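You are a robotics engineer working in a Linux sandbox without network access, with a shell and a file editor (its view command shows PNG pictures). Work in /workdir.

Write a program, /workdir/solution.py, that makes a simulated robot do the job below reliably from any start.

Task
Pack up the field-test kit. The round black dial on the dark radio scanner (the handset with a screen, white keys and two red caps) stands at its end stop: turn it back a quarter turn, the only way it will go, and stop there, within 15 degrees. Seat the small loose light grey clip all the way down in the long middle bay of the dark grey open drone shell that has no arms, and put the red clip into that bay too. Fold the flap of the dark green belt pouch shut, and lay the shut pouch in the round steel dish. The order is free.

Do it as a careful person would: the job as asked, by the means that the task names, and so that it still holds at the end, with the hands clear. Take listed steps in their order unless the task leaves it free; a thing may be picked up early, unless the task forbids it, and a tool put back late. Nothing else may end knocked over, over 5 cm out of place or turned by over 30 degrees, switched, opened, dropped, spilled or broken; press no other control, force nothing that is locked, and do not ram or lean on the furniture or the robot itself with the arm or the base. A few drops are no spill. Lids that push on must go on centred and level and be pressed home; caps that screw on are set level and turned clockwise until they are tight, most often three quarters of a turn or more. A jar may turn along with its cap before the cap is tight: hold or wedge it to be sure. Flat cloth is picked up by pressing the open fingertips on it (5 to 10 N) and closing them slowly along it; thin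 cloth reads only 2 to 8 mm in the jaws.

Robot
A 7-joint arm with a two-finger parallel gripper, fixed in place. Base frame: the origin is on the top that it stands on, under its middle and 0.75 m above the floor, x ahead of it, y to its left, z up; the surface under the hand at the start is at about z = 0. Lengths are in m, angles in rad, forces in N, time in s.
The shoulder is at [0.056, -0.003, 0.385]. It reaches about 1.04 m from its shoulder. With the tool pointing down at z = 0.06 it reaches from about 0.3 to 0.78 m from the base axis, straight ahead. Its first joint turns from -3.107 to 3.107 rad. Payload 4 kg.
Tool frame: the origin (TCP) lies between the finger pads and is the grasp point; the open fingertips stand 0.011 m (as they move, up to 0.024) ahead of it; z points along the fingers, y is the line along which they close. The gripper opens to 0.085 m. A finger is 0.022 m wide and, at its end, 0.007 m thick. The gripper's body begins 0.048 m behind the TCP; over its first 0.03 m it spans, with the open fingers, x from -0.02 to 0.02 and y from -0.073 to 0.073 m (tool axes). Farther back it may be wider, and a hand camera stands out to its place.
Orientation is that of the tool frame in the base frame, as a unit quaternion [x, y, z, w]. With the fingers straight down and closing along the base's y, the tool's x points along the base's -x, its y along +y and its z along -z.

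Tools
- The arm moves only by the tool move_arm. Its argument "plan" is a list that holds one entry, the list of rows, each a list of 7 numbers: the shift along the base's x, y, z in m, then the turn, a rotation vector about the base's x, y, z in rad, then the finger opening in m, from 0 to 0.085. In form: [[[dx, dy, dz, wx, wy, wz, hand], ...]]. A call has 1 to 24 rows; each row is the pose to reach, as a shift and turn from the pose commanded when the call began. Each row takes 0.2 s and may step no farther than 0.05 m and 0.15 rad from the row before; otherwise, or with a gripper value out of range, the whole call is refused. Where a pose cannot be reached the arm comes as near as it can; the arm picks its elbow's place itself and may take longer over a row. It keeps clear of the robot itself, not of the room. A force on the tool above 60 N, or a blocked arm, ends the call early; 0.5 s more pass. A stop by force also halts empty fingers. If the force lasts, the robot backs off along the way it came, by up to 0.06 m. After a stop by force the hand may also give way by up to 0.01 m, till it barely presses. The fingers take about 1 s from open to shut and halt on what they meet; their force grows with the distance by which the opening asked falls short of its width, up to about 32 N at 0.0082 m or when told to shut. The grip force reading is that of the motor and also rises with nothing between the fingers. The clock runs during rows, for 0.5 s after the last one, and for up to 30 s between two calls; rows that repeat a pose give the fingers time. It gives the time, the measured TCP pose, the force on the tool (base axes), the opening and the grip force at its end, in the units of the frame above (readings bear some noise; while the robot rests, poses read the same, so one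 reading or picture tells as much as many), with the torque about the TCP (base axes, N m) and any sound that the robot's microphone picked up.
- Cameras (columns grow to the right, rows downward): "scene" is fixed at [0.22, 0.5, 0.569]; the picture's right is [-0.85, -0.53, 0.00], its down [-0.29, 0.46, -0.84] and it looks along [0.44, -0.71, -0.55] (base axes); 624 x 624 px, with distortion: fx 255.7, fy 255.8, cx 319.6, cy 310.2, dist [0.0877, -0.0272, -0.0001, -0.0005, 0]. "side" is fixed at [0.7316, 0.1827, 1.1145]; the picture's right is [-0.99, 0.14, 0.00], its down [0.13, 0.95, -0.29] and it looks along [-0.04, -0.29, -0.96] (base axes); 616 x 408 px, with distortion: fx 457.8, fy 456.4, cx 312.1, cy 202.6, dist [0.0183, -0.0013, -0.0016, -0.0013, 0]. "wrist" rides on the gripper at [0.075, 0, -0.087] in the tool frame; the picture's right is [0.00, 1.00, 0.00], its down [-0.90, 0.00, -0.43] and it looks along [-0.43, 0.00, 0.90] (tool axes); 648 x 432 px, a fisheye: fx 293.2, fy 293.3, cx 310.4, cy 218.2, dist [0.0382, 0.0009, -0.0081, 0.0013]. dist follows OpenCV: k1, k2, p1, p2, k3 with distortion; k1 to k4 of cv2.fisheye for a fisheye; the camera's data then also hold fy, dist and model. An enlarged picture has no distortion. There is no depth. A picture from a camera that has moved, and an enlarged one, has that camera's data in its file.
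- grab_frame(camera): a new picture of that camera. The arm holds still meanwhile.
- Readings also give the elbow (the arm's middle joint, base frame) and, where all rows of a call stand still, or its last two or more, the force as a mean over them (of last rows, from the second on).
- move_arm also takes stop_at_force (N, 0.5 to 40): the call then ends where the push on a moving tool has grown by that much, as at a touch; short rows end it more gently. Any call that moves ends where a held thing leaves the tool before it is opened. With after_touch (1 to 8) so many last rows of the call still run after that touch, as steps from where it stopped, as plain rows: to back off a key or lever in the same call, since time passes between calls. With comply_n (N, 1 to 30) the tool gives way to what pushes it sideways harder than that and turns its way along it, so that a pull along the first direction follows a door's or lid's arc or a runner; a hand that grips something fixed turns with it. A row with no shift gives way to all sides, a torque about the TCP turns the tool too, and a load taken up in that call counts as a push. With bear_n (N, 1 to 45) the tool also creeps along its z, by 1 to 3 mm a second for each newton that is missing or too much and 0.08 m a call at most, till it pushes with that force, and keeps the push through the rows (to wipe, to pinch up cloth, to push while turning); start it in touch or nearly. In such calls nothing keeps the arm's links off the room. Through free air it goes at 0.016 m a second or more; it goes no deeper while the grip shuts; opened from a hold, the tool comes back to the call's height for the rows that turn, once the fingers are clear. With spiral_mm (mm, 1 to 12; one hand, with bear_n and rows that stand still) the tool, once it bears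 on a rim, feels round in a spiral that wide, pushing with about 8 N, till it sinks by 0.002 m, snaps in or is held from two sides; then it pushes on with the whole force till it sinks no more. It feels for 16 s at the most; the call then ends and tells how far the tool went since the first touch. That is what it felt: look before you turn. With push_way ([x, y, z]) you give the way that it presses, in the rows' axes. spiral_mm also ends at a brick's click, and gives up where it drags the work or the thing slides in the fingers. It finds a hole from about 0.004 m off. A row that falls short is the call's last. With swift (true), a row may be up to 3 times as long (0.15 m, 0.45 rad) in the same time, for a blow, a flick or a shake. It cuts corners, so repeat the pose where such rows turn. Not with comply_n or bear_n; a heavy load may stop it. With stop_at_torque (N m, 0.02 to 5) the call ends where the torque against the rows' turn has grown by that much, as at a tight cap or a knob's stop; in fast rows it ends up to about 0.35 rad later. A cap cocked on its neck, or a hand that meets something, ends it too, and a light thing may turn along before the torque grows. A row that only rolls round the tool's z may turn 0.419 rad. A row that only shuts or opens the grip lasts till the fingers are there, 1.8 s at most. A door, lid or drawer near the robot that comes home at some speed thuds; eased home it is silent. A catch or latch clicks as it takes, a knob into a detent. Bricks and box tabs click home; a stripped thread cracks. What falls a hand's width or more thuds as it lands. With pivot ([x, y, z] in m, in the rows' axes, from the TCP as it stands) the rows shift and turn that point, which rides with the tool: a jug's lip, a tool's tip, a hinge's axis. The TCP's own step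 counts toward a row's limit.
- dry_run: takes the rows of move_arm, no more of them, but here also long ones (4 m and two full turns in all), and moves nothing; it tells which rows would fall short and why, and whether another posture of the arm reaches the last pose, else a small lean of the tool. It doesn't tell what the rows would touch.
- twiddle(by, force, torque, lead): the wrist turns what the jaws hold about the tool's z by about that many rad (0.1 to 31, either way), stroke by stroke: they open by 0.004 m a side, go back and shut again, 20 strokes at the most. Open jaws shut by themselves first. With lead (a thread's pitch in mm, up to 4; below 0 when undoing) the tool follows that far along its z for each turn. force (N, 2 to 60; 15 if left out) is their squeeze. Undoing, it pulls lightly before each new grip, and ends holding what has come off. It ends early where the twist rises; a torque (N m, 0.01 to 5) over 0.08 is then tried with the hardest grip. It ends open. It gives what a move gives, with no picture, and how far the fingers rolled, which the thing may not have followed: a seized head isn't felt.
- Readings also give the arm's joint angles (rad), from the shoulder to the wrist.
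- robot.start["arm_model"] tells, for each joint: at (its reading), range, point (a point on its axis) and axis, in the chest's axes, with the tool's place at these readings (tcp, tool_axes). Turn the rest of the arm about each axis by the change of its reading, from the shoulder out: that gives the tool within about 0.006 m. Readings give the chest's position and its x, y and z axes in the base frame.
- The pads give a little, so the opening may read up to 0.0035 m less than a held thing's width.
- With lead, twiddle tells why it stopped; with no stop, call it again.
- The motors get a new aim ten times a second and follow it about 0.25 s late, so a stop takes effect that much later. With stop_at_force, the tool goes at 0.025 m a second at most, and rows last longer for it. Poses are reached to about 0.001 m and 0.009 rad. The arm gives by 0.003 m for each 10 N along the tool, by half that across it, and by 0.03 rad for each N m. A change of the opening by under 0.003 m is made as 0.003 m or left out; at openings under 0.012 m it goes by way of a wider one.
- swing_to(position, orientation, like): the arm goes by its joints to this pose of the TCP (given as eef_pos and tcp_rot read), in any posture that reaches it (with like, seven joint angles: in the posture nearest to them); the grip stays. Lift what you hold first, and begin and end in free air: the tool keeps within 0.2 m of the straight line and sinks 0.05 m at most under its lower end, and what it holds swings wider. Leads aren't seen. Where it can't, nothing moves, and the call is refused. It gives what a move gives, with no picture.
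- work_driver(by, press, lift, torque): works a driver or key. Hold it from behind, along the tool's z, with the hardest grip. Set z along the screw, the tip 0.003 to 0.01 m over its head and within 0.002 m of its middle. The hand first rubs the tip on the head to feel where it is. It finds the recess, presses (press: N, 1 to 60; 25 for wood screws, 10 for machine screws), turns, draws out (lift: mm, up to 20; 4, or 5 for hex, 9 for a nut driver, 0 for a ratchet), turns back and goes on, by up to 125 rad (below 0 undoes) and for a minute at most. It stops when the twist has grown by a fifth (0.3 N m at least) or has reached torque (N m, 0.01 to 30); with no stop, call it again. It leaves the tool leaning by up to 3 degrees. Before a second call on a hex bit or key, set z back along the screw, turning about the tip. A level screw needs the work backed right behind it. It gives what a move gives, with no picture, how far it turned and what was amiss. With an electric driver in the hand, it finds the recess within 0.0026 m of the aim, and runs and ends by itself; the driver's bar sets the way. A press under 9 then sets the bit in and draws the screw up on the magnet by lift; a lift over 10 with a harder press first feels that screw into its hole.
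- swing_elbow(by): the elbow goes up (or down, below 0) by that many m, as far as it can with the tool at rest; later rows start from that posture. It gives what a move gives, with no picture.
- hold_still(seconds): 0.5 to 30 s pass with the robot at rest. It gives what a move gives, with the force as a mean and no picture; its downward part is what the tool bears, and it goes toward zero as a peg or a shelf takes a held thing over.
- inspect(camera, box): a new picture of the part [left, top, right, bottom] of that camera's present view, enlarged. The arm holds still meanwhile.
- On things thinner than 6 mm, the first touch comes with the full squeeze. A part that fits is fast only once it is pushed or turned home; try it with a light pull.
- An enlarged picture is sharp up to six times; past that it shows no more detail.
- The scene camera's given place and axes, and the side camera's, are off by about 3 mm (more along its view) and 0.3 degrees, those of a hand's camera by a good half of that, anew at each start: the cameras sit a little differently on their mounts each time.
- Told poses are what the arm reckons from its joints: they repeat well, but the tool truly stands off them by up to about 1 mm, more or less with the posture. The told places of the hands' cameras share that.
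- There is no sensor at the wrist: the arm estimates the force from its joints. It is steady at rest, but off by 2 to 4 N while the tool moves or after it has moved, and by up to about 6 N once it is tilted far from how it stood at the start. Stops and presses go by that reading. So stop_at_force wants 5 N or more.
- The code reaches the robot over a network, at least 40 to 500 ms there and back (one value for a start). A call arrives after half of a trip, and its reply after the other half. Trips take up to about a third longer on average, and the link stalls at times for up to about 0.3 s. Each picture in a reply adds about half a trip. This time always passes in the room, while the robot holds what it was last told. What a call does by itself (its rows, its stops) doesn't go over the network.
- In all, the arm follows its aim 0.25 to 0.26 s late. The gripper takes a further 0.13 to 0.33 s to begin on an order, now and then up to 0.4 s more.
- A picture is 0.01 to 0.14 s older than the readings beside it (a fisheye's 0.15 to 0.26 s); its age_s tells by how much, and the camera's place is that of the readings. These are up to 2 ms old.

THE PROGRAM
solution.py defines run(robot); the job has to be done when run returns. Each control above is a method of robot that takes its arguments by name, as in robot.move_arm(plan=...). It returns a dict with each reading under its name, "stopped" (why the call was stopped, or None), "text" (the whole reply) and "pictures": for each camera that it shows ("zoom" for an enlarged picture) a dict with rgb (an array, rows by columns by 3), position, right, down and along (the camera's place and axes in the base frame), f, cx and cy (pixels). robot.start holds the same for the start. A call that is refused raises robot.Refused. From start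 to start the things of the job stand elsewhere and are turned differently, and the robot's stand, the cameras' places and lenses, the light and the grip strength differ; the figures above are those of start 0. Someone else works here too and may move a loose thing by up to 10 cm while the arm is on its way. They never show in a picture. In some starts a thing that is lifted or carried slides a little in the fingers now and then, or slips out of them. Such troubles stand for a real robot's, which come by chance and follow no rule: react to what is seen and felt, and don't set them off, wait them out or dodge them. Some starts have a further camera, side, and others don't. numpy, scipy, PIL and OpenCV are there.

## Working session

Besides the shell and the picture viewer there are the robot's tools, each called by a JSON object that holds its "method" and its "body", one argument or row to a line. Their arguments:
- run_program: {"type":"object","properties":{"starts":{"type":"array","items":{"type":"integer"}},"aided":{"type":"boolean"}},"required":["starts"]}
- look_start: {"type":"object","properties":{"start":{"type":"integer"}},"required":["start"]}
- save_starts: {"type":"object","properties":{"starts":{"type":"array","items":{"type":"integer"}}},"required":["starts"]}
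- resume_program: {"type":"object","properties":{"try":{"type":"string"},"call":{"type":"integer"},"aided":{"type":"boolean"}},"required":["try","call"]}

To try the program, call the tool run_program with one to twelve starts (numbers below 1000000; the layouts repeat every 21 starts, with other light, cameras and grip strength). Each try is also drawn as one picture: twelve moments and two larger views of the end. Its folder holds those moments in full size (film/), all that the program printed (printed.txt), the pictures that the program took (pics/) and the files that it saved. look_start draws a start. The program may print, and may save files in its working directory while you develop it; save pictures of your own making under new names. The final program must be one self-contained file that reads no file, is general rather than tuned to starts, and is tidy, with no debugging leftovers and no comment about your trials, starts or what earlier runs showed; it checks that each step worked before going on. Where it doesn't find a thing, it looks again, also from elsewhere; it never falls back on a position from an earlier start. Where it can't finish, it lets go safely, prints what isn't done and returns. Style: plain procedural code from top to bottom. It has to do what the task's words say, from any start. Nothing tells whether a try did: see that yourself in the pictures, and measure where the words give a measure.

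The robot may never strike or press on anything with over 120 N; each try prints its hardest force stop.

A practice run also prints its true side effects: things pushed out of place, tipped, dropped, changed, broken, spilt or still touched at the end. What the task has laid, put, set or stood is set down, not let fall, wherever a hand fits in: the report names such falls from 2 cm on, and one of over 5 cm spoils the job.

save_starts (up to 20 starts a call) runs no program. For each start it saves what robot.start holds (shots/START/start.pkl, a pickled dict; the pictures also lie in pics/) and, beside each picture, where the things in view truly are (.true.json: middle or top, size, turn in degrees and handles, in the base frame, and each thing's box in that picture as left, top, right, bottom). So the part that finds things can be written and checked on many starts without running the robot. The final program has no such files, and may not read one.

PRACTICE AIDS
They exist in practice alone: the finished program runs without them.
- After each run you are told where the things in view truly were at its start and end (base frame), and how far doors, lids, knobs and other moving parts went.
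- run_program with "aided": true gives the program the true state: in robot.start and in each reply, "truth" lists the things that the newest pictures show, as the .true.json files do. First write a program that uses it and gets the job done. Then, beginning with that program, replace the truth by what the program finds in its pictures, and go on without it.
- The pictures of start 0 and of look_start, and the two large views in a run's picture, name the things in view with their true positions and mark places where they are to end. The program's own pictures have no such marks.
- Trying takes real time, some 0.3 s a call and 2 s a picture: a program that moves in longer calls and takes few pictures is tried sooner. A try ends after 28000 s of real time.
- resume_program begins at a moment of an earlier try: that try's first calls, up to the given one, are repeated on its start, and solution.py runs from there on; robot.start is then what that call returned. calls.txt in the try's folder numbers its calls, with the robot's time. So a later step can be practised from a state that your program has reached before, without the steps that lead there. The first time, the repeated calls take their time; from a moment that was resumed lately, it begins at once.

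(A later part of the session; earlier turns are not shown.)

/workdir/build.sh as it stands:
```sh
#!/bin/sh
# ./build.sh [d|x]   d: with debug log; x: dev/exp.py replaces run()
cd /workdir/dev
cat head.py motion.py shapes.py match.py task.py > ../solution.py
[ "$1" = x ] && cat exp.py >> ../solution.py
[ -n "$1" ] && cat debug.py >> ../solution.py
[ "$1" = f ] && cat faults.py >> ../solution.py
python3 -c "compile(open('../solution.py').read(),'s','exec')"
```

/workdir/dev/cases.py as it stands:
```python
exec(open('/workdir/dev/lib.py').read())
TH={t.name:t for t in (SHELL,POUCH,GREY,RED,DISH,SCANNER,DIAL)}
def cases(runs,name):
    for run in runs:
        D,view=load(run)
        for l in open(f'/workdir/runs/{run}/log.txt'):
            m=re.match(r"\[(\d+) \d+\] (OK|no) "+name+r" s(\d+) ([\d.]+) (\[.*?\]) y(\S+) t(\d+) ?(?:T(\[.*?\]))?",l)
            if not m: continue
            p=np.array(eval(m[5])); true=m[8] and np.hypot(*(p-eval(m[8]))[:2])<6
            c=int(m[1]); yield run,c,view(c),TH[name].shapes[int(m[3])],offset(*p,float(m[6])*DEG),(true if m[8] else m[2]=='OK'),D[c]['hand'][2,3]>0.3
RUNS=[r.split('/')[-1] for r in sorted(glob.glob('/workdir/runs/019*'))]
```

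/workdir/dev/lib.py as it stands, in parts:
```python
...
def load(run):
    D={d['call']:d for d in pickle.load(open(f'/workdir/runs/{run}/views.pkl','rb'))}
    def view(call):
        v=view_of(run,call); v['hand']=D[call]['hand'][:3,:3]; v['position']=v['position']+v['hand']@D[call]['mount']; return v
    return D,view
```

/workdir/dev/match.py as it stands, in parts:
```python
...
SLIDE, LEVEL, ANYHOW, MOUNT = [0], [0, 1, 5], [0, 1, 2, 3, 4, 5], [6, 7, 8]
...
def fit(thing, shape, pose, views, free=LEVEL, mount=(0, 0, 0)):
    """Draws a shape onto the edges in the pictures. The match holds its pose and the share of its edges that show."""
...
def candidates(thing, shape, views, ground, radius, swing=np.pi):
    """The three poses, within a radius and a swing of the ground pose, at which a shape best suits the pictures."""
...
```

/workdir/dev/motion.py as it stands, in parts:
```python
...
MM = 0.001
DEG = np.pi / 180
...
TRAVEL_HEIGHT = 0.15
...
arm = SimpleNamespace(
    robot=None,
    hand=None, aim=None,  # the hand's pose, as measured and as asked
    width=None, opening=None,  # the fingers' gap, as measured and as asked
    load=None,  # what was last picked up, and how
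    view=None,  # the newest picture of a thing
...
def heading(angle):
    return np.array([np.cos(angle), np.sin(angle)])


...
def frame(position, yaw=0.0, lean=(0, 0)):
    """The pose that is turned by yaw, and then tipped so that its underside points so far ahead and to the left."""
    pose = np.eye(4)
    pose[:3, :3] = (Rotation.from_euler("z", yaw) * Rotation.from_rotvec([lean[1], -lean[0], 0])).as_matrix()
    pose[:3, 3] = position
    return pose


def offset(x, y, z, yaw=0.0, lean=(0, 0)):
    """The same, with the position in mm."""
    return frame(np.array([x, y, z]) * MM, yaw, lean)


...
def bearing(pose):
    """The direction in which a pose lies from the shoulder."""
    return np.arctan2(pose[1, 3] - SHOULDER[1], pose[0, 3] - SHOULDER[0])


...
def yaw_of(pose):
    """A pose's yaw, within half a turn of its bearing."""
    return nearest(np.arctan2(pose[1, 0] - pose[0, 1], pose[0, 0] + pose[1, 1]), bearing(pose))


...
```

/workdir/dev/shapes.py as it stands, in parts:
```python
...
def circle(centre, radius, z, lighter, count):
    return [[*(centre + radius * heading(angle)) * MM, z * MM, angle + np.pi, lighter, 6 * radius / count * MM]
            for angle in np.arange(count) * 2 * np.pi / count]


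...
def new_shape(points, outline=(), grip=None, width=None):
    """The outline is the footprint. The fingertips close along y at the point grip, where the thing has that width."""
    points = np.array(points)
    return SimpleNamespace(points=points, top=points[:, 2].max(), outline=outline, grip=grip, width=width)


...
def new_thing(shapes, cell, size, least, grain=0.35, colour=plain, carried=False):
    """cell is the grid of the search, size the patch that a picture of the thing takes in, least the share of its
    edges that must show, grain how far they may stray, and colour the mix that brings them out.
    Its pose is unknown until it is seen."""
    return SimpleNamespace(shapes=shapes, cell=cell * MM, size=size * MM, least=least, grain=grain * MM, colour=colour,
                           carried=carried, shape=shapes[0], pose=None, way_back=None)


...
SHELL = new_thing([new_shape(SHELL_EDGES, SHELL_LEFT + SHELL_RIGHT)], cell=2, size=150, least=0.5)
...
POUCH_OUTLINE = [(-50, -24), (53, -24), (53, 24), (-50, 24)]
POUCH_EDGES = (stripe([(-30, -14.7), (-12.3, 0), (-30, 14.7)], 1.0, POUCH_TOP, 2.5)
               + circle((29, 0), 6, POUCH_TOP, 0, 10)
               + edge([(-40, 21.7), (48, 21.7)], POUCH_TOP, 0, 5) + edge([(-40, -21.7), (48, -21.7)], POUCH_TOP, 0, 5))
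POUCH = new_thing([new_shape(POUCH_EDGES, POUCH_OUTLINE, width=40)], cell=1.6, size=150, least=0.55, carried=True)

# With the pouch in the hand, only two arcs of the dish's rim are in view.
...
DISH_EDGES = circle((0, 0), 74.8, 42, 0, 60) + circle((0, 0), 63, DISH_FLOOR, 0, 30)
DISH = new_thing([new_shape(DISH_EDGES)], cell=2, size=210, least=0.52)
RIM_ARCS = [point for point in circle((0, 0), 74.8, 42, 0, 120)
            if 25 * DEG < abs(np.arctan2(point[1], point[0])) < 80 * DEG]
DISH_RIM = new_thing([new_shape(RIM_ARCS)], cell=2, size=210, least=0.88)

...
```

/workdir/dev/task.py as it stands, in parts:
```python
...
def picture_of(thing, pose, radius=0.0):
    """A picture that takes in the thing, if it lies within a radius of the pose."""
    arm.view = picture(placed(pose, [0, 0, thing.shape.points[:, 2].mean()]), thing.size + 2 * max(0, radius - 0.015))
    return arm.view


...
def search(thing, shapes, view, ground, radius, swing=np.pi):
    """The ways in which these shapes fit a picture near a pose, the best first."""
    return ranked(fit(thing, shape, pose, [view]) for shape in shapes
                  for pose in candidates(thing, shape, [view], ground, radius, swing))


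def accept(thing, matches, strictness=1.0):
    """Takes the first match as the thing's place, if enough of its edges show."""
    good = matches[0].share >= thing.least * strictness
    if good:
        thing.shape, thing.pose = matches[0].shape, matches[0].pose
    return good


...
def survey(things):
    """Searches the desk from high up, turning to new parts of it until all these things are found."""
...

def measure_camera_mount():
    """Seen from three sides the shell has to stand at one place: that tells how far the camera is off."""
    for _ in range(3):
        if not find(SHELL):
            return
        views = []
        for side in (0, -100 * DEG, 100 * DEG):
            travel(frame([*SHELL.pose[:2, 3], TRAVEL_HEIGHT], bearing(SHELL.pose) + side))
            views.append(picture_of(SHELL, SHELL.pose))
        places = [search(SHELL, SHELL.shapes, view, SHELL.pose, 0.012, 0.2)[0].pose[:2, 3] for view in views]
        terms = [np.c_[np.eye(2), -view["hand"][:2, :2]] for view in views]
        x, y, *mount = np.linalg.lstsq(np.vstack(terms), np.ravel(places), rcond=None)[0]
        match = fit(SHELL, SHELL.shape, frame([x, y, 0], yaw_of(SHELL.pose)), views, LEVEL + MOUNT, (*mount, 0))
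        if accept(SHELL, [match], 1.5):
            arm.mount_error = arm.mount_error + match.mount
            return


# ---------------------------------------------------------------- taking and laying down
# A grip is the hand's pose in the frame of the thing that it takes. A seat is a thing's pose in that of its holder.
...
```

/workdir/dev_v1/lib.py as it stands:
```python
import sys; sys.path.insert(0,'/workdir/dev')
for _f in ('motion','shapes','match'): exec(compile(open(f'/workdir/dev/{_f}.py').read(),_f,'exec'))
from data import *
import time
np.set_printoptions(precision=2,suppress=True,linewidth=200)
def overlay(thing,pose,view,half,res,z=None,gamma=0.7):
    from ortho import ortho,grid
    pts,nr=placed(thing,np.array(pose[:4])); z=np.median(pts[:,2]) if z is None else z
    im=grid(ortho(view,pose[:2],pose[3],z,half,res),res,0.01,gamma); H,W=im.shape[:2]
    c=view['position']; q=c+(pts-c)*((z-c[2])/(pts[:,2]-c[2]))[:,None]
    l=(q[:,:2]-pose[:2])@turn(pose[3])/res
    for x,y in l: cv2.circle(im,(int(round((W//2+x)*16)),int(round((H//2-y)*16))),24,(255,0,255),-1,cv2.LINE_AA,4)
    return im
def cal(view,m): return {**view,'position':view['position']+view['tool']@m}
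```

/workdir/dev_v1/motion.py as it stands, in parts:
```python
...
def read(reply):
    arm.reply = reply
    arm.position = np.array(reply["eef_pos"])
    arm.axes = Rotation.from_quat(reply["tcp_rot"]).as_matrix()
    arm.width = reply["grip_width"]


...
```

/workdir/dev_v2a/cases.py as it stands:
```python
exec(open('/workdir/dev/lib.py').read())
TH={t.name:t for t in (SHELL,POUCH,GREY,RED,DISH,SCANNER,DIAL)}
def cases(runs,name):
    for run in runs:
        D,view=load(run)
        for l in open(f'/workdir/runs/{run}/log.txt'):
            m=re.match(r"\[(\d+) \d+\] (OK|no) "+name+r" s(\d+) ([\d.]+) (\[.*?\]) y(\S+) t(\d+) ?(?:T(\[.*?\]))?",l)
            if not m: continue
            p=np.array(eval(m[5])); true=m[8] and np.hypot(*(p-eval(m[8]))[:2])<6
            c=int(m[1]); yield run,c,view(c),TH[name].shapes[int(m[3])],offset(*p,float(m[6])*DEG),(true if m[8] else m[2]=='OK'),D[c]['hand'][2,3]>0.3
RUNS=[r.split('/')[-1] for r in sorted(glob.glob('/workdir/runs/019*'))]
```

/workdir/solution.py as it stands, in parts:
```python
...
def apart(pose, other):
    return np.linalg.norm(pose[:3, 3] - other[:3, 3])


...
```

```bash
cd /workdir && cat > /tmp/v.py <<'EOF'
exec(open('/workdir/dev/cases.py').read())
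runs=[r.split('/')[-1] for r in sorted(glob.glob('/workdir/runs/02[36]*')) if '108' not in r]
T=list(cases(runs,'dish rim')); print(len(T))
rng=np.random.default_rng(0)
sh=[(c,frame([*(rng.uniform(.018,.1)*heading(rng.uniform(0,6.3))),0])@c[4]) for c in T for k in range(5)]
def sp(S,v,p): return max(fit(DISH_RIM,S,q,[v]).share for q in candidates(DISH_RIM,S,[v],p,0.008,0.2))
for sg,r in ((0,74.8),(1,75)):
    S=new_shape([p for p in circle((0,0),r,42,sg,120) if 25*DEG<abs(np.arctan2(p[1],p[0]))<80*DEG])
    for g in (0.35,0.7):
        DISH_RIM.grain=g*MM
        print(sg,g,'true',np.sort([sp(S,c[2],c[4]) for c in T])[:5],'false',np.sort([sp(S,c[2],p) for c,p in sh])[-6:],flush=True)
EOF
python3 /tmp/v.py
```

```text
Traceback (most recent call last):
  File "/tmp/v.py", line 3, in <module>
    T=list(cases(runs,'dish rim')); print(len(T))
  File "<string>", line 10, in cases
KeyError: 'dish rim'
```

```bash
cd /workdir && sed -i 's/for t in (SHELL,POUCH,GREY,RED,DISH,SCANNER,DIAL)}/for t in (SHELL,POUCH,GREY,RED,DISH,DISH_RIM,SCANNER,DIAL)}/' dev/cases.py && python3 /tmp/v.py
```

```text
15
0 0.35 true [0.87 0.89 0.93 0.96 0.96] false [0.4  0.4  0.41 0.43 0.47 0.51]
0 0.7 true [0.91 0.93 0.93 0.94 0.94] false [0.47 0.48 0.54 0.55 0.56 0.58]
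1 0.35 true [0.44 0.46 0.48 0.49 0.49] false [0.29 0.34 0.34 0.35 0.37 0.51]
1 0.7 true [0.57 0.58 0.59 0.6  0.61] false [0.38 0.4  0.4  0.42 0.46 0.6 ]
```

```bash
cd /workdir && python3 - <<'EOF'
s=open('dev/shapes.py').read()
s=s.replace("DISH = new_thing([new_shape(DISH_EDGES)], cell=2, size=210, least=0.52)","DISH = new_thing([new_shape(DISH_EDGES)], cell=2, size=210, least=0.53, grain=0.7)")
s=s.replace("cell=2, size=210, least=0.88)","cell=2, size=210, least=0.95, grain=0.7)")
open('dev/shapes.py','w').write(s)
s=open('dev/task.py').read()
a=s.index("def measure_camera_mount"); b=s.index("# ---------------------------------------------------------------- taking")
s=s[:a]+'''def mount_match():
    """Seen from three sides the shell has to stand at one place: that tells how far the camera is off."""
    views = []
    for side in (0, -100 * DEG, 100 * DEG):
        travel(frame([*SHELL.pose[:2, 3], TRAVEL_HEIGHT], bearing(SHELL.pose) + side))
        views.append(picture_of(SHELL, SHELL.pose))
    rough = [search(SHELL, SHELL.shapes, view, SHELL.pose, 0.015, 0.2)[0].pose for view in views]
    matches = [fit(SHELL, SHELL.shape, pose, [view], LEVEL + MOUNT[2:]) for pose, view in zip(rough, views)]
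    terms = np.vstack([np.c_[np.eye(2), -view["hand"][:2, :2]] for view in views])
    x, y, *across = np.linalg.lstsq(terms, np.ravel([match.pose[:2, 3] for match in matches]), rcond=None)[0]
    mount = (*across, np.median([match.mount[2] for match in matches]))
    return fit(SHELL, SHELL.shape, frame([x, y, 0], yaw_of(matches[0].pose)), views, LEVEL + MOUNT, mount)


def measure_camera_mount():
    """Close looks can be trusted only after this, so till then the shell is sought from afar."""
    for _ in range(3):
        if SHELL.pose is not None:
            match = mount_match()
            if accept(SHELL, [match], 1.5):
                arm.mount_error = match.mount
                return
        survey([SHELL])


'''+s[b:]
open('dev/task.py','w').write(s)
EOF
cat > /tmp/v.py <<'EOF'
exec(open('/workdir/dev/cases.py').read())
exec(open('/workdir/dev/task.py').read())
rng=np.random.default_rng(0)
for run in [r.split('/')[-1] for r in sorted(glob.glob('/workdir/runs/026*'))]:
    if '108' in run or '104' in run: continue
    D,view=load(run); V=[view(c) for c in (25,28,31)]; true=D[34]['mount']; far=D[11]['poses']['drone shell'][0]; out=[]
    for k in range(4):
        err=np.array([rng.choice([-5,5]),rng.choice([-5,5]),[-8,8][k%2]])*MM
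        W=[{**v,'position':v['position']+v['hand']@(true-err)} for v in V]; it=iter(W)
        travel=lambda g:None; picture_of=lambda *a:next(it); SHELL.pose=far@offset(*rng.uniform(-4,4,2),0)
        m=mount_match(); out.append(f"{m.share:.2f}/{abs(m.mount-err).max()*1e3:.1f}")
    print(run,out,flush=True)
EOF
python3 /tmp/v.py
cat > /tmp/w.py <<'EOF'
exec(open('/workdir/dev/cases.py').read())
runs=[r.split('/')[-1] for r in sorted(glob.glob('/workdir/runs/02[026]*')) if '108' not in r and '022_start23' not in r]
for name in ('pouch','scanner','grey clip','red clip'):
    t=TH[name]; C=list(cases(runs+['023_start34','023_start35','023_start23'] ,name))
    far=[c for c in C if c[5] and c[6] and c[1]<60]; F=[c for c in C if not c[5]]
    for g in (0.35,0.5,0.7):
        t.grain=g*MM
        print(name,g,'far true',np.sort([fit(t,c[3],c[4],[c[2]]).share for c in far])[:6],'false',len(F),np.sort([fit(t,c[3],c[4],[c[2]]).share for c in F])[-6:],flush=True)
EOF
python3 /tmp/w.py
```

```text
026_start100 ['0.98/0.0', '0.98/0.0', '0.98/0.0', '0.98/0.0']
026_start101 ['0.93/0.0', '0.93/0.0', '0.93/0.0', '0.93/0.0']
026_start102 ['0.96/0.0', '0.96/0.0', '0.96/0.0', '0.96/0.0']
026_start103 ['0.96/0.0', '0.96/0.0', '0.96/0.0', '0.96/0.0']
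026_start105 ['0.98/0.0', '0.98/0.0', '0.98/0.0', '0.98/0.0']
026_start106 ['0.99/0.0', '0.98/0.0', '0.99/0.0', '0.98/0.0']
026_start107 ['0.98/0.0', '0.98/0.0', '0.98/0.0', '0.98/0.0']
026_start109 ['0.97/0.0', '0.97/0.0', '0.97/0.0', '0.97/0.0']
026_start110 ['0.97/0.0', '0.97/0.0', '0.97/0.0', '0.97/0.0']
026_start99 ['0.98/0.0', '0.98/0.0', '0.98/0.0', '0.98/0.0']
pouch 0.35 far true [0.55 0.58 0.59 0.59 0.6  0.6 ] false 49 [0.42 0.42 0.44 0.45 0.46 0.46]
pouch 0.5 far true [0.68 0.68 0.69 0.7  0.7  0.71] false 49 [0.5  0.51 0.51 0.52 0.52 0.53]
pouch 0.7 far true [0.75 0.75 0.76 0.76 0.76 0.77] false 49 [0.55 0.56 0.56 0.56 0.57 0.58]
scanner 0.35 far true [0.66 0.66 0.69 0.69 0.7  0.7 ] false 11 [0.23 0.24 0.25 0.28 0.3  0.33]
scanner 0.5 far true [0.7  0.73 0.74 0.76 0.76 0.78] false 11 [0.28 0.28 0.31 0.32 0.33 0.4 ]
scanner 0.7 far true [0.79 0.81 0.81 0.82 0.82 0.83] false 11 [0.32 0.33 0.36 0.37 0.41 0.5 ]
grey clip 0.35 far true [0.91 0.92 0.93 0.93 0.94 0.94] false 2 [0.07 0.22]
grey clip 0.5 far true [0.96 0.96 0.97 0.97 0.97 0.97] false 2 [0.08 0.25]
grey clip 0.7 far true [0.96 0.97 0.97 0.97 0.98 0.98] false 2 [0.09 0.3 ]
red clip 0.35 far true [0.88 0.9  0.9  0.91 0.92 0.92] false 3 [0.03 0.22 0.97]
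red clip 0.5 far true [0.79 0.91 0.92 0.92 0.93 0.94] false 3 [0.03 0.23 0.98]
red clip 0.7 far true [0.83 0.84 0.9  0.9  0.91 0.92] false 3 [0.03 0.23 0.98]
```

```bash
cd /workdir && python3 - <<'EOF'
s=open('dev/shapes.py').read()
s=s.replace("POUCH = new_thing([new_shape(POUCH_EDGES, POUCH_OUTLINE, width=40)], cell=1.6, size=150, least=0.55, carried=True)","POUCH = new_thing([new_shape(POUCH_EDGES, POUCH_OUTLINE, width=40)],\n                  cell=1.6, size=150, least=0.6, grain=0.5, carried=True)")
open('dev/shapes.py','w').write(s)
EOF
cat > /tmp/w.py <<'EOF'
exec(open('/workdir/dev/cases.py').read())
runs=[r.split('/')[-1] for r in sorted(glob.glob('/workdir/runs/026*')) if '108' not in r]
C=[c for c in cases(runs,'pouch') if c[5] and not c[6]]; o=[]
for c in C:
    POUCH.grain=.35*MM; a=fit(POUCH,c[3],c[4],[c[2]]); POUCH.grain=.5*MM; b=fit(POUCH,c[3],c[4],[c[2]]); o.append((b.share,apart(a.pose,b.pose)*1e3))
o=np.array(o); print(len(o),np.sort(o[:,0])[:6],np.sort(o[:,1])[-5:])
EOF
python3 /tmp/w.py; ./build.sh && awk 'length>120{print FILENAME": "FNR}' solution.py; ./build.sh d
```

```text
66 [0.67 0.69 0.72 0.75 0.76 0.76] [0.08 0.09 0.12 0.13 0.18]
```

{"method": "run_program", "body": {
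  "starts": [108,111,112,113,114,115,116,117,118,119,120,121]
}}

```text
start 108: the program ran to its end; ended at 432 s after 239 calls; force stops 0; side effects: none; picture: runs/027_start108/film.png
truly, at the start (base frame, m): scanner tuning dial middle [0.847, -0.235, 0.034], turned to 180.0 degrees (shut 0.0, open 180.0); grey printed clip middle [0.542, 0.114, 0.01], turned -173.0 degrees; spare shell bay top [0.647, -0.063, 0.002], turned -131.0 degrees; red printed clip middle [0.53, -0.018, 0.011], turned 62.0 degrees; pouch flap middle [0.537, -0.076, 0.019], turned to -0.0 degrees (shut 93.0, open 0.0); nylon belt pouch middle [0.529, -0.153, 0.016], turned 84.0 degrees; steel parts dish middle [1.032, -0.042, 0.021], turned 143.0 degrees; lid middle [0.493, -0.379, 0.099], turned 155.0 degrees; left control key middle [0.437, -0.21, 0.005], slid to -0.0 (shut 0.0, open 0.001); left shift key middle [0.44, -0.228, 0.006], slid to -0.0 (shut 0.0, open 0.001); function key middle [0.412, -0.211, 0.005], slid to -0.0 (shut 0.0, open 0.001); pipe key middle [0.419, -0.229, 0.006], slid to -0.0 (shut 0.0, open 0.001); caps lock key middle [0.436, -0.246, 0.007], slid to -0.0 (shut 0.0, open 0.001); letter z key middle [0.401, -0.23, 0.006], slid to -0.0 (shut 0.0, open 0.001); left alt key middle [0.387, -0.212, 0.005], slid to -0.0 (shut 0.0, open 0.001); tab key middle [0.439, -0.264, 0.008], slid to -0.0 (shut 0.0, open 0.001)
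truly, at the end (base frame, m): scanner tuning dial middle [0.846, -0.235, 0.034], turned to 91.3 degrees (shut 0.0, open 180.0); grey printed clip middle [0.629, -0.084, 0.012], turned 6.0 degrees; spare shell bay top [0.647, -0.063, 0.002], turned -131.0 degrees; red printed clip middle [0.645, -0.065, 0.013], turned -160.0 degrees; pouch flap middle [1.001, -0.042, 0.041], turned to 93.0 degrees (shut 93.0, open 0.0); nylon belt pouch middle [1.033, -0.043, 0.03], turned 177.0 degrees; steel parts dish middle [1.032, -0.042, 0.021], turned 143.0 degrees; scanner sweep button middle [0.825, -0.208, 0.029], slid to -0.0 (shut 0.0, open 0.001); scanner level up button middle [0.826, -0.196, 0.029], slid to -0.0 (shut 0.0, open 0.001); radio scanner middle [0.806, -0.238, 0.013], turned -136.0 degrees; felt marker middle [0.763, -0.197, 0.006], turned -40.0 degrees; dust cap middle [0.843, -0.186, 0.017], turned -136.0 degrees; dust cap middle [0.855, -0.199, 0.017], turned -136.0 degrees; aerial plug middle [0.766, -0.307, 0.01], turned -136.0 degrees; washer bag middle [0.73, -0.279, 0.001], turned 180.0 degrees; handwritten note middle [0.698, -0.217, 0.001], its own corners [[0.794, -0.155, 0.001], [0.697, -0.103, 0.0], [0.602, -0.278, 0.002], [0.698, -0.331, 0.002]], 100% lying open
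truly, parts that move: scanner tuning dial turns from 0 (shut) to 180 (open) degrees: 180 at the start, 91 to 180 on the way, 91.3 at the end; pouch flap turns from 93 (shut) to 0 (open) degrees: -0 at the start, -0 to 93 on the way, 93 at the end; left control key slides from 0 (shut) to 1 (open) mm: -0 at the start, -0 to -0 on the way, -0 at the end; left shift key slides from 0 (shut) to 1 (open) mm: -0 at the start, -0 to -0 on the way, -0 at the end; function key slides from 0 (shut) to 1 (open) mm: -0 at the start, -0 to -0 on the way, -0 at the end; pipe key slides from 0 (shut) to 1 (open) mm: -0 at the start, -0 to -0 on the way, -0 at the end; caps lock key slides from 0 (shut) to 1 (open) mm: -0 at the start, -0 to -0 on the way, -0 at the end; letter z key slides from 0 (shut) to 1 (open) mm: -0 at the start, -0 to -0 on the way, -0 at the end
All done.

start 111: the program ran to its end; ended at 410 s after 238 calls; force stops 0; side effects: none; picture: runs/027_start111/film.png
truly, at the start (base frame, m): scanner tuning dial middle [0.897, -0.235, 0.034], turned to 180.0 degrees (shut 0.0, open 180.0); grey printed clip middle [0.562, 0.104, 0.01], turned 148.0 degrees; spare shell bay top [0.697, -0.063, 0.002], turned -131.0 degrees; red printed clip middle [0.573, -0.026, 0.011], turned 78.0 degrees; pouch flap middle [0.572, -0.218, 0.019], turned to -0.0 degrees (shut 93.0, open 0.0); nylon belt pouch middle [0.635, -0.176, 0.016], turned -146.0 degrees; steel parts dish middle [1.005, -0.009, 0.021], turned 101.0 degrees; desktop computer middle [0.287, -0.473, 0.341], turned -178.0 degrees; lid middle [0.543, -0.379, 0.099], turned 155.0 degrees; letter g key middle [0.387, -0.25, 0.007], slid to -0.0 (shut 0.0, open 0.001);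 letter f key middle [0.406, -0.249, 0.007], slid to -0.0 (shut 0.0, open 0.001); letter v key middle [0.396, -0.232, 0.006], slid to -0.0 (shut 0.0, open 0.001); letter b key middle [0.377, -0.232, 0.006], slid to -0.0 (shut 0.0, open 0.001); letter t key middle [0.392, -0.268, 0.008], slid to -0.0 (shut 0.0, open 0.001); letter h key middle [0.369, -0.251, 0.007], slid to -0.0 (shut 0.0, open 0.001); letter y key middle [0.374, -0.268, 0.008], slid to -0.0 (shut 0.0, open 0.001)
truly, at the end (base frame, m): scanner tuning dial middle [0.897, -0.232, 0.034], turned to 92.2 degrees (shut 0.0, open 180.0); grey printed clip middle [0.682, -0.081, 0.012], turned 6.0 degrees; spare shell bay top [0.697, -0.063, 0.002], turned -131.0 degrees; red printed clip middle [0.694, -0.06, 0.013], turned -161.0 degrees; pouch flap middle [0.974, -0.008, 0.041], turned to 93.0 degrees (shut 93.0, open 0.0); nylon belt pouch middle [1.006, -0.009, 0.03], turned 180.0 degrees; steel parts dish middle [1.005, -0.009, 0.021], turned 101.0 degrees; scanner sweep button middle [0.874, -0.207, 0.029], slid to -0.0 (shut 0.0, open 0.001); scanner level up button middle [0.875, -0.194, 0.029], slid to -0.0 (shut 0.0, open 0.001); radio scanner middle [0.857, -0.237, 0.013], turned -134.0 degrees; felt marker middle [0.813, -0.197, 0.006], turned -30.0 degrees; dust cap middle [0.891, -0.184, 0.017], turned -134.0 degrees; dust cap middle [0.904, -0.197, 0.017], turned -134.0 degrees; aerial plug middle [0.818, -0.308, 0.01], turned -134.0 degrees; washer bag middle [0.78, -0.279, 0.001], turned 180.0 degrees; handwritten note middle [0.748, -0.217, 0.001], its own corners [[0.844, -0.155, 0.001], [0.747, -0.103, 0.0], [0.653, -0.28, 0.002], [0.75, -0.331, 0.001]], 100% lying open
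truly, parts that move: scanner tuning dial turns from 0 (shut) to 180 (open) degrees: 180 at the start, 92.1 to 180 on the way, 92.2 at the end; pouch flap turns from 93 (shut) to 0 (open) degrees: -0 at the start, -0 to 93 on the way, 93 at the end; letter g key slides from 0 (shut) to 1 (open) mm: -0 at the start, -0 to -0 on the way, -0 at the end; letter f key slides from 0 (shut) to 1 (open) mm: -0 at the start, -0 to -0 on the way, -0 at the end; letter v key slides from 0 (shut) to 1 (open) mm: -0 at the start, -0 to -0 on the way, -0 at the end; letter b key slides from 0 (shut) to 1 (open) mm: -0 at the start, -0 to -0 on the way, -0 at the end; letter t key slides from 0 (shut) to 1 (open) mm: -0 at the start, -0 to -0 on the way, -0 at the end; letter h key slides from 0 (shut) to 1 (open) mm: -0 at the start, -0 to -0 on the way, -0 at the end
All done.

start 112: the program ran to its end; ended at 470 s after 238 calls; force stops 0; side effects: none; picture: runs/027_start112/film.png
truly, at the start (base frame, m): scanner tuning dial middle [0.797, -0.235, 0.034], turned to 180.0 degrees (shut 0.0, open 180.0); grey printed clip middle [0.504, -0.056, 0.01], turned -101.0 degrees; spare shell bay top [0.597, -0.063, 0.002], turned -131.0 degrees; red printed clip middle [0.46, 0.118, 0.011], turned 29.0 degrees; pouch flap middle [0.482, -0.087, 0.019], turned to -0.0 degrees (shut 93.0, open 0.0); nylon belt pouch middle [0.474, -0.163, 0.016], turned 84.0 degrees; steel parts dish middle [0.96, -0.099, 0.021], turned -142.0 degrees; desktop computer middle [0.187, -0.473, 0.341], turned -178.0 degrees; computer power button middle [0.121, -0.435, 0.147], slid to -0.0 (shut 0.0, open 0.002); monitor riser middle [0.187, -0.453, 0.069], turned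 -178.0 degrees; earbud case lid middle [0.16, -0.405, 0.066], turned to -0.0 degrees (shut 0.0, open 110.0); lid middle [0.443, -0.379, 0.099], turned 155.0 degrees; pocket notebook middle [0.409, -0.399, 0.072], turned -178.0 degrees; earbud case middle [0.138, -0.406, 0.066], turned -178.0 degrees; f six key middle [0.264, -0.308, 0.01], slid to -0.0 (shut 0.0, open 0.001); f five key middle [0.283, -0.307, 0.01], slid to -0.0 (shut 0.0, open 0.001)
truly, at the end (base frame, m): scanner tuning dial middle [0.797, -0.235, 0.034], turned to 90.2 degrees (shut 0.0, open 180.0); grey printed clip middle [0.577, -0.085, 0.012], turned 3.0 degrees; spare shell bay top [0.597, -0.063, 0.002], turned -131.0 degrees; red printed clip middle [0.597, -0.068, 0.013], turned -170.0 degrees; pouch flap middle [0.929, -0.096, 0.041], turned to 93.0 degrees (shut 93.0, open 0.0); nylon belt pouch middle [0.961, -0.1, 0.03], turned 173.0 degrees; steel parts dish middle [0.96, -0.099, 0.021], turned -142.0 degrees; radio scanner middle [0.757, -0.238, 0.013], turned -136.0 degrees; felt marker middle [0.713, -0.197, 0.006], turned -34.0 degrees; dust cap middle [0.794, -0.186, 0.017], turned -136.0 degrees; dust cap middle [0.806, -0.199, 0.017], turned -136.0 degrees; aerial plug middle [0.716, -0.307, 0.01], turned -136.0 degrees; washer bag middle [0.68, -0.279, 0.001], turned 180.0 degrees; handwritten note middle [0.648, -0.217, 0.001], its own corners [[0.744, -0.155, 0.001], [0.647, -0.103, 0.0], [0.553, -0.28, 0.002], [0.65, -0.331, 0.001]], 100% lying open; printer spares bag middle [0.719, -0.101, 0.012], turned -64.0 degrees; jumper wire bag middle [0.603, -0.167, 0.001], turned 180.0 degrees
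truly, parts that move: scanner tuning dial turns from 0 (shut) to 180 (open) degrees: 180 at the start, 90.2 to 180 on the way, 90.2 at the end; pouch flap turns from 93 (shut) to 0 (open) degrees: -0 at the start, -0 to 93 on the way, 93 at the end; computer power button slides from 0 (shut) to 2 (open) mm: -0 at the start, -0 to -0 on the way, -0 at the end; earbud case lid turns from 0 (shut) to 110 (open) degrees: -0 at the start, -0 to -0 on the way, -0 at the end; f six key slides from 0 (shut) to 1 (open) mm: -0 at the start, -0 to -0 on the way, -0 at the end; f five key slides from 0 (shut) to 1 (open) mm: -0 at the start, -0 to -0 on the way, -0 at the end; left control key slides from 0 (shut) to 1 (open) mm: -0 at the start, -0 to -0 on the way, -0 at the end; left shift key slides from 0 (shut) to 1 (open) mm: -0 at the start, -0 to -0 on the way, -0 at the end
All done.

start 113: the program ran to its end; ended at 425 s after 270 calls; force stops 0; side effects: none; picture: runs/027_start113/film.png
truly, at the start (base frame, m): scanner tuning dial middle [0.847, -0.234, 0.034], turned to 180.0 degrees (shut 0.0, open 180.0); grey printed clip middle [0.51, 0.039, 0.01], turned -125.0 degrees; spare shell bay top [0.647, -0.063, 0.002], turned -131.0 degrees; red printed clip middle [0.5, -0.012, 0.011], turned -18.0 degrees; pouch flap middle [0.504, -0.278, 0.019], turned to -0.0 degrees (shut 93.0, open 0.0); nylon belt pouch middle [0.52, -0.203, 0.016], turned -102.0 degrees; steel parts dish middle [1.03, 0.083, 0.021], turned -4.0 degrees; lid middle [0.493, -0.378, 0.099], turned 155.0 degrees; pocket notebook middle [0.459, -0.399, 0.072], turned -178.0 degrees; flux bottle middle [0.493, -0.378, 0.052], turned 155.0 degrees; desktop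 computer middle [0.238, -0.473, 0.341], turned -178.0 degrees; escape key middle [0.445, -0.303, 0.01], slid to -0.0 (shut 0.0, open 0.001); backtick key middle [0.445, -0.282, 0.009], slid to -0.0 (shut 0.0, open 0.001); antistatic bag middle [0.536, -0.336, 0.006], turned 180.0 degrees; one key middle [0.426, -0.282, 0.009], slid to -0.0 (shut 0.0, open 0.001); tab key middle [0.439, -0.264, 0.008], slid to -0.0 (shut 0.0, open 0.001)
truly, at the end (base frame, m): scanner tuning dial middle [0.848, -0.234, 0.034], turned to 91.1 degrees (shut 0.0, open 180.0); grey printed clip middle [0.625, -0.085, 0.012], turned 1.0 degrees; spare shell bay top [0.647, -0.063, 0.002], turned -131.0 degrees; red printed clip middle [0.644, -0.068, 0.013], turned -166.0 degrees; pouch flap middle [1.063, 0.088, 0.041], turned to 93.0 degrees (shut 93.0, open 0.0); nylon belt pouch middle [1.031, 0.085, 0.03], turned 5.0 degrees; steel parts dish middle [1.03, 0.083, 0.021], turned -4.0 degrees; scanner sweep button middle [0.826, -0.208, 0.029], slid to -0.0 (shut 0.0, open 0.001); radio scanner middle [0.808, -0.238, 0.013], turned -135.0 degrees; felt marker middle [0.763, -0.197, 0.006], turned -32.0 degrees; dust cap middle [0.844, -0.186, 0.017], turned -135.0 degrees; dust cap middle [0.856, -0.198, 0.017], turned -135.0 degrees; aerial plug middle [0.769, -0.308, 0.01], turned -135.0 degrees; washer bag middle [0.73, -0.278, 0.001], turned 180.0 degrees; handwritten note middle [0.698, -0.217, 0.001], its own corners [[0.794, -0.155, 0.001], [0.697, -0.103, 0.0], [0.603, -0.279, 0.002], [0.7, -0.331, 0.001]], 100% lying open; printer spares bag middle [0.769, -0.1, 0.012], turned -64.0 degrees
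truly, parts that move: scanner tuning dial turns from 0 (shut) to 180 (open) degrees: 180 at the start, 91.1 to 180 on the way, 91.1 at the end; pouch flap turns from 93 (shut) to 0 (open) degrees: -0 at the start, -0 to 93 on the way, 93 at the end; escape key slides from 0 (shut) to 1 (open) mm: -0 at the start, -0 to -0 on the way, -0 at the end; backtick key slides from 0 (shut) to 1 (open) mm: -0 at the start, -0 to -0 on the way, -0 at the end; one key slides from 0 (shut) to 1 (open) mm: -0 at the start, -0 to -0 on the way, -0 at the end; tab key slides from 0 (shut) to 1 (open) mm: -0 at the start, -0 to -0 on the way, -0 at the end; left control key slides from 0 (shut) to 1 (open) mm: -0 at the start, -0 to -0 on the way, -0 at the end; left shift key slides from 0 (shut) to 1 (open) mm: -0 at the start, -0 to -0 on the way, -0 at the end
All done.

start 114: the program ran to its end; ended at 382 s after 238 calls; force stops 0; side effects: none; picture: runs/027_start114/film.png
truly, at the start (base frame, m): scanner tuning dial middle [0.847, -0.234, 0.034], turned to 180.0 degrees (shut 0.0, open 180.0); grey printed clip middle [0.542, -0.111, 0.01], turned 135.0 degrees; spare shell bay top [0.647, -0.063, 0.002], turned -131.0 degrees; red printed clip middle [0.497, 0.007, 0.011], turned 22.0 degrees; pouch flap middle [0.527, -0.281, 0.019], turned to -0.0 degrees (shut 93.0, open 0.0); nylon belt pouch middle [0.529, -0.205, 0.016], turned -91.0 degrees; steel parts dish middle [0.974, 0.039, 0.021], turned -154.0 degrees; desktop computer middle [0.238, -0.473, 0.341], turned -178.0 degrees; computer power button middle [0.171, -0.435, 0.147], slid to -0.0 (shut 0.0, open 0.002); monitor riser middle [0.237, -0.453, 0.069], turned -178.0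 degrees; earbud case lid middle [0.21, -0.405, 0.066], turned to -0.0 degrees (shut 0.0, open 110.0); earbud case middle [0.188, -0.405, 0.066], turned -178.0 degrees; gift card middle [0.098, -0.419, 0.072], turned -85.0 degrees; flight controller box middle [0.109, -0.438, 0.064], turned -178.0 degrees; pocket notebook middle [0.459, -0.399, 0.072], turned -178.0 degrees; lid middle [0.493, -0.378, 0.099], turned 155.0 degrees
truly, at the end (base frame, m): scanner tuning dial middle [0.847, -0.233, 0.034], turned to 91.7 degrees (shut 0.0, open 180.0); grey printed clip middle [0.626, -0.088, 0.012], turned -4.0 degrees; spare shell bay top [0.647, -0.063, 0.002], turned -131.0 degrees; red printed clip middle [0.644, -0.064, 0.013], turned -149.0 degrees; pouch flap middle [1.005, 0.04, 0.041], turned to 93.0 degrees (shut 93.0, open 0.0); nylon belt pouch middle [0.973, 0.039, 0.03], turned 2.0 degrees; steel parts dish middle [0.974, 0.039, 0.021], turned -154.0 degrees; scanner sweep button middle [0.825, -0.208, 0.029], slid to -0.0 (shut 0.0, open 0.001); radio scanner middle [0.807, -0.238, 0.013], turned -134.0 degrees; felt marker middle [0.763, -0.197, 0.006], turned -59.0 degrees; dust cap middle [0.842, -0.185, 0.017], turned -134.0 degrees; dust cap middle [0.855, -0.198, 0.017], turned -134.0 degrees; aerial plug middle [0.768, -0.308, 0.01], turned -134.0 degrees; washer bag middle [0.73, -0.278, 0.001], turned 180.0 degrees; handwritten note middle [0.698, -0.217, 0.001], its own corners [[0.794, -0.155, 0.001], [0.697, -0.103, 0.0], [0.602, -0.278, 0.002], [0.699, -0.331, 0.002]], 100% lying open; printer spares bag middle [0.769, -0.1, 0.012], turned -64.0 degrees
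truly, parts that move: scanner tuning dial turns from 0 (shut) to 180 (open) degrees: 180 at the start, 91.6 to 180 on the way, 91.7 at the end; pouch flap turns from 93 (shut) to 0 (open) degrees: -0 at the start, -0 to 93 on the way, 93 at the end; computer power button slides from 0 (shut) to 2 (open) mm: -0 at the start, -0 to -0 on the way, -0 at the end; earbud case lid turns from 0 (shut) to 110 (open) degrees: -0 at the start, -0 to -0 on the way, -0 at the end; left control key slides from 0 (shut) to 1 (open) mm: -0 at the start, -0 to -0 on the way, -0 at the end; left shift key slides from 0 (shut) to 1 (open) mm: -0 at the start, -0 to -0 on the way, -0 at the end; function key slides from 0 (shut) to 1 (open) mm: -0 at the start, -0 to -0 on the way, -0 at the end; caps lock key slides from 0 (shut) to 1 (open) mm: -0 at the start, -0 to -0 on the way, -0 at the end
All done.

start 115: the program ran to its end; ended at 362 s after 238 calls; force stops 0; side effects: none; picture: runs/027_start115/film.png
truly, at the start (base frame, m): scanner tuning dial middle [0.847, -0.235, 0.034], turned to 180.0 degrees (shut 0.0, open 180.0); grey printed clip middle [0.505, -0.118, 0.01], turned 103.0 degrees; spare shell bay top [0.647, -0.063, 0.002], turned -131.0 degrees; red printed clip middle [0.521, -0.023, 0.011], turned -40.0 degrees; pouch flap middle [0.625, -0.191, 0.019], turned to -0.0 degrees (shut 93.0, open 0.0); nylon belt pouch middle [0.548, -0.192, 0.016], turned 1.0 degrees; steel parts dish middle [0.973, -0.028, 0.021], turned -91.0 degrees; desktop computer middle [0.237, -0.473, 0.341], turned -178.0 degrees; computer power button middle [0.171, -0.435, 0.147], slid to -0.0 (shut 0.0, open 0.002); monitor riser middle [0.237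, -0.453, 0.069], turned -178.0 degrees; earbud case lid middle [0.21, -0.405, 0.066], turned to -0.0 degrees (shut 0.0, open 110.0); earbud case middle [0.188, -0.406, 0.066], turned -178.0 degrees; gift card middle [0.098, -0.419, 0.072], turned -85.0 degrees; flight controller box middle [0.109, -0.438, 0.064], turned -178.0 degrees; rainbow paint tube middle [0.083, -0.379, 0.063], turned 170.0 degrees; f nine key middle [0.252, -0.311, 0.01], slid to -0.0 (shut 0.0, open 0.001)
truly, at the end (base frame, m): scanner tuning dial middle [0.846, -0.234, 0.034], turned to 91.7 degrees (shut 0.0, open 180.0); grey printed clip middle [0.626, -0.087, 0.012], turned 7.0 degrees; spare shell bay top [0.647, -0.063, 0.002], turned -131.0 degrees; red printed clip middle [0.645, -0.067, 0.013], turned -163.0 degrees; pouch flap middle [1.005, -0.029, 0.041], turned to 93.0 degrees (shut 93.0, open 0.0); nylon belt pouch middle [0.973, -0.029, 0.03], turned -2.0 degrees; steel parts dish middle [0.973, -0.028, 0.021], turned -91.0 degrees; scanner sweep button middle [0.825, -0.208, 0.029], slid to -0.0 (shut 0.0, open 0.001); scanner level up button middle [0.826, -0.195, 0.029], slid to -0.0 (shut 0.0, open 0.001); radio scanner middle [0.806, -0.238, 0.013], turned -135.0 degrees; felt marker middle [0.763, -0.197, 0.006], turned -32.0 degrees; dust cap middle [0.842, -0.185, 0.017], turned -135.0 degrees; dust cap middle [0.855, -0.198, 0.017], turned -135.0 degrees; aerial plug middle [0.766, -0.307, 0.01], turned -135.0 degrees; washer bag middle [0.73, -0.279, 0.001], turned 180.0 degrees; handwritten note middle [0.698, -0.217, 0.001], its own corners [[0.794, -0.155, 0.001], [0.697, -0.103, 0.0], [0.603, -0.28, 0.002], [0.7, -0.331, 0.001]], 100% lying open
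truly, parts that move: scanner tuning dial turns from 0 (shut) to 180 (open) degrees: 180 at the start, 91.6 to 180 on the way, 91.7 at the end; pouch flap turns from 93 (shut) to 0 (open) degrees: -0 at the start, -0 to 93 on the way, 93 at the end; computer power button slides from 0 (shut) to 2 (open) mm: -0 at the start, -0 to -0 on the way, -0 at the end; earbud case lid turns from 0 (shut) to 110 (open) degrees: -0 at the start, -0 to -0 on the way, -0 at the end; f nine key slides from 0 (shut) to 1 (open) mm: -0 at the start, -0 to -0 on the way, -0 at the end; left control key slides from 0 (shut) to 1 (open) mm: -0 at the start, -0 to -0 on the way, -0 at the end; left shift key slides from 0 (shut) to 1 (open) mm: -0 at the start, -0 to -0 on the way, -0 at the end; function key slides from 0 (shut) to 1 (open) mm: -0 at the start, -0 to -0 on the way, -0 at the end
All done.

start 116: the program ran to its end; ended at 383 s after 239 calls; force stops 0; side effects: none; picture: runs/027_start116/film.png
truly, at the start (base frame, m): scanner tuning dial middle [0.797, -0.235, 0.034], turned to 180.0 degrees (shut 0.0, open 180.0); grey printed clip middle [0.447, 0.119, 0.01], turned -161.0 degrees; spare shell bay top [0.597, -0.063, 0.002], turned -131.0 degrees; red printed clip middle [0.455, -0.006, 0.011], turned -53.0 degrees; pouch flap middle [0.447, -0.173, 0.019], turned to -0.0 degrees (shut 93.0, open 0.0); nylon belt pouch middle [0.459, -0.097, 0.016], turned -99.0 degrees; steel parts dish middle [0.925, 0.032, 0.021], turned -24.0 degrees; desktop computer middle [0.187, -0.473, 0.341], turned -178.0 degrees; computer power button middle [0.121, -0.435, 0.147], slid to -0.0 (shut 0.0, open 0.002); monitor riser middle [0.187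, -0.453, 0.069], turned -178.0 degrees; lid middle [0.443, -0.379, 0.099], turned 155.0 degrees; pocket notebook middle [0.409, -0.399, 0.072], turned -178.0 degrees; earbud case lid middle [0.16, -0.405, 0.066], turned to -0.0 degrees (shut 0.0, open 110.0); earbud case middle [0.138, -0.406, 0.066], turned -178.0 degrees; f five key middle [0.283, -0.307, 0.01], slid to -0.0 (shut 0.0, open 0.001); f six key middle [0.264, -0.308, 0.01], slid to -0.0 (shut 0.0, open 0.001)
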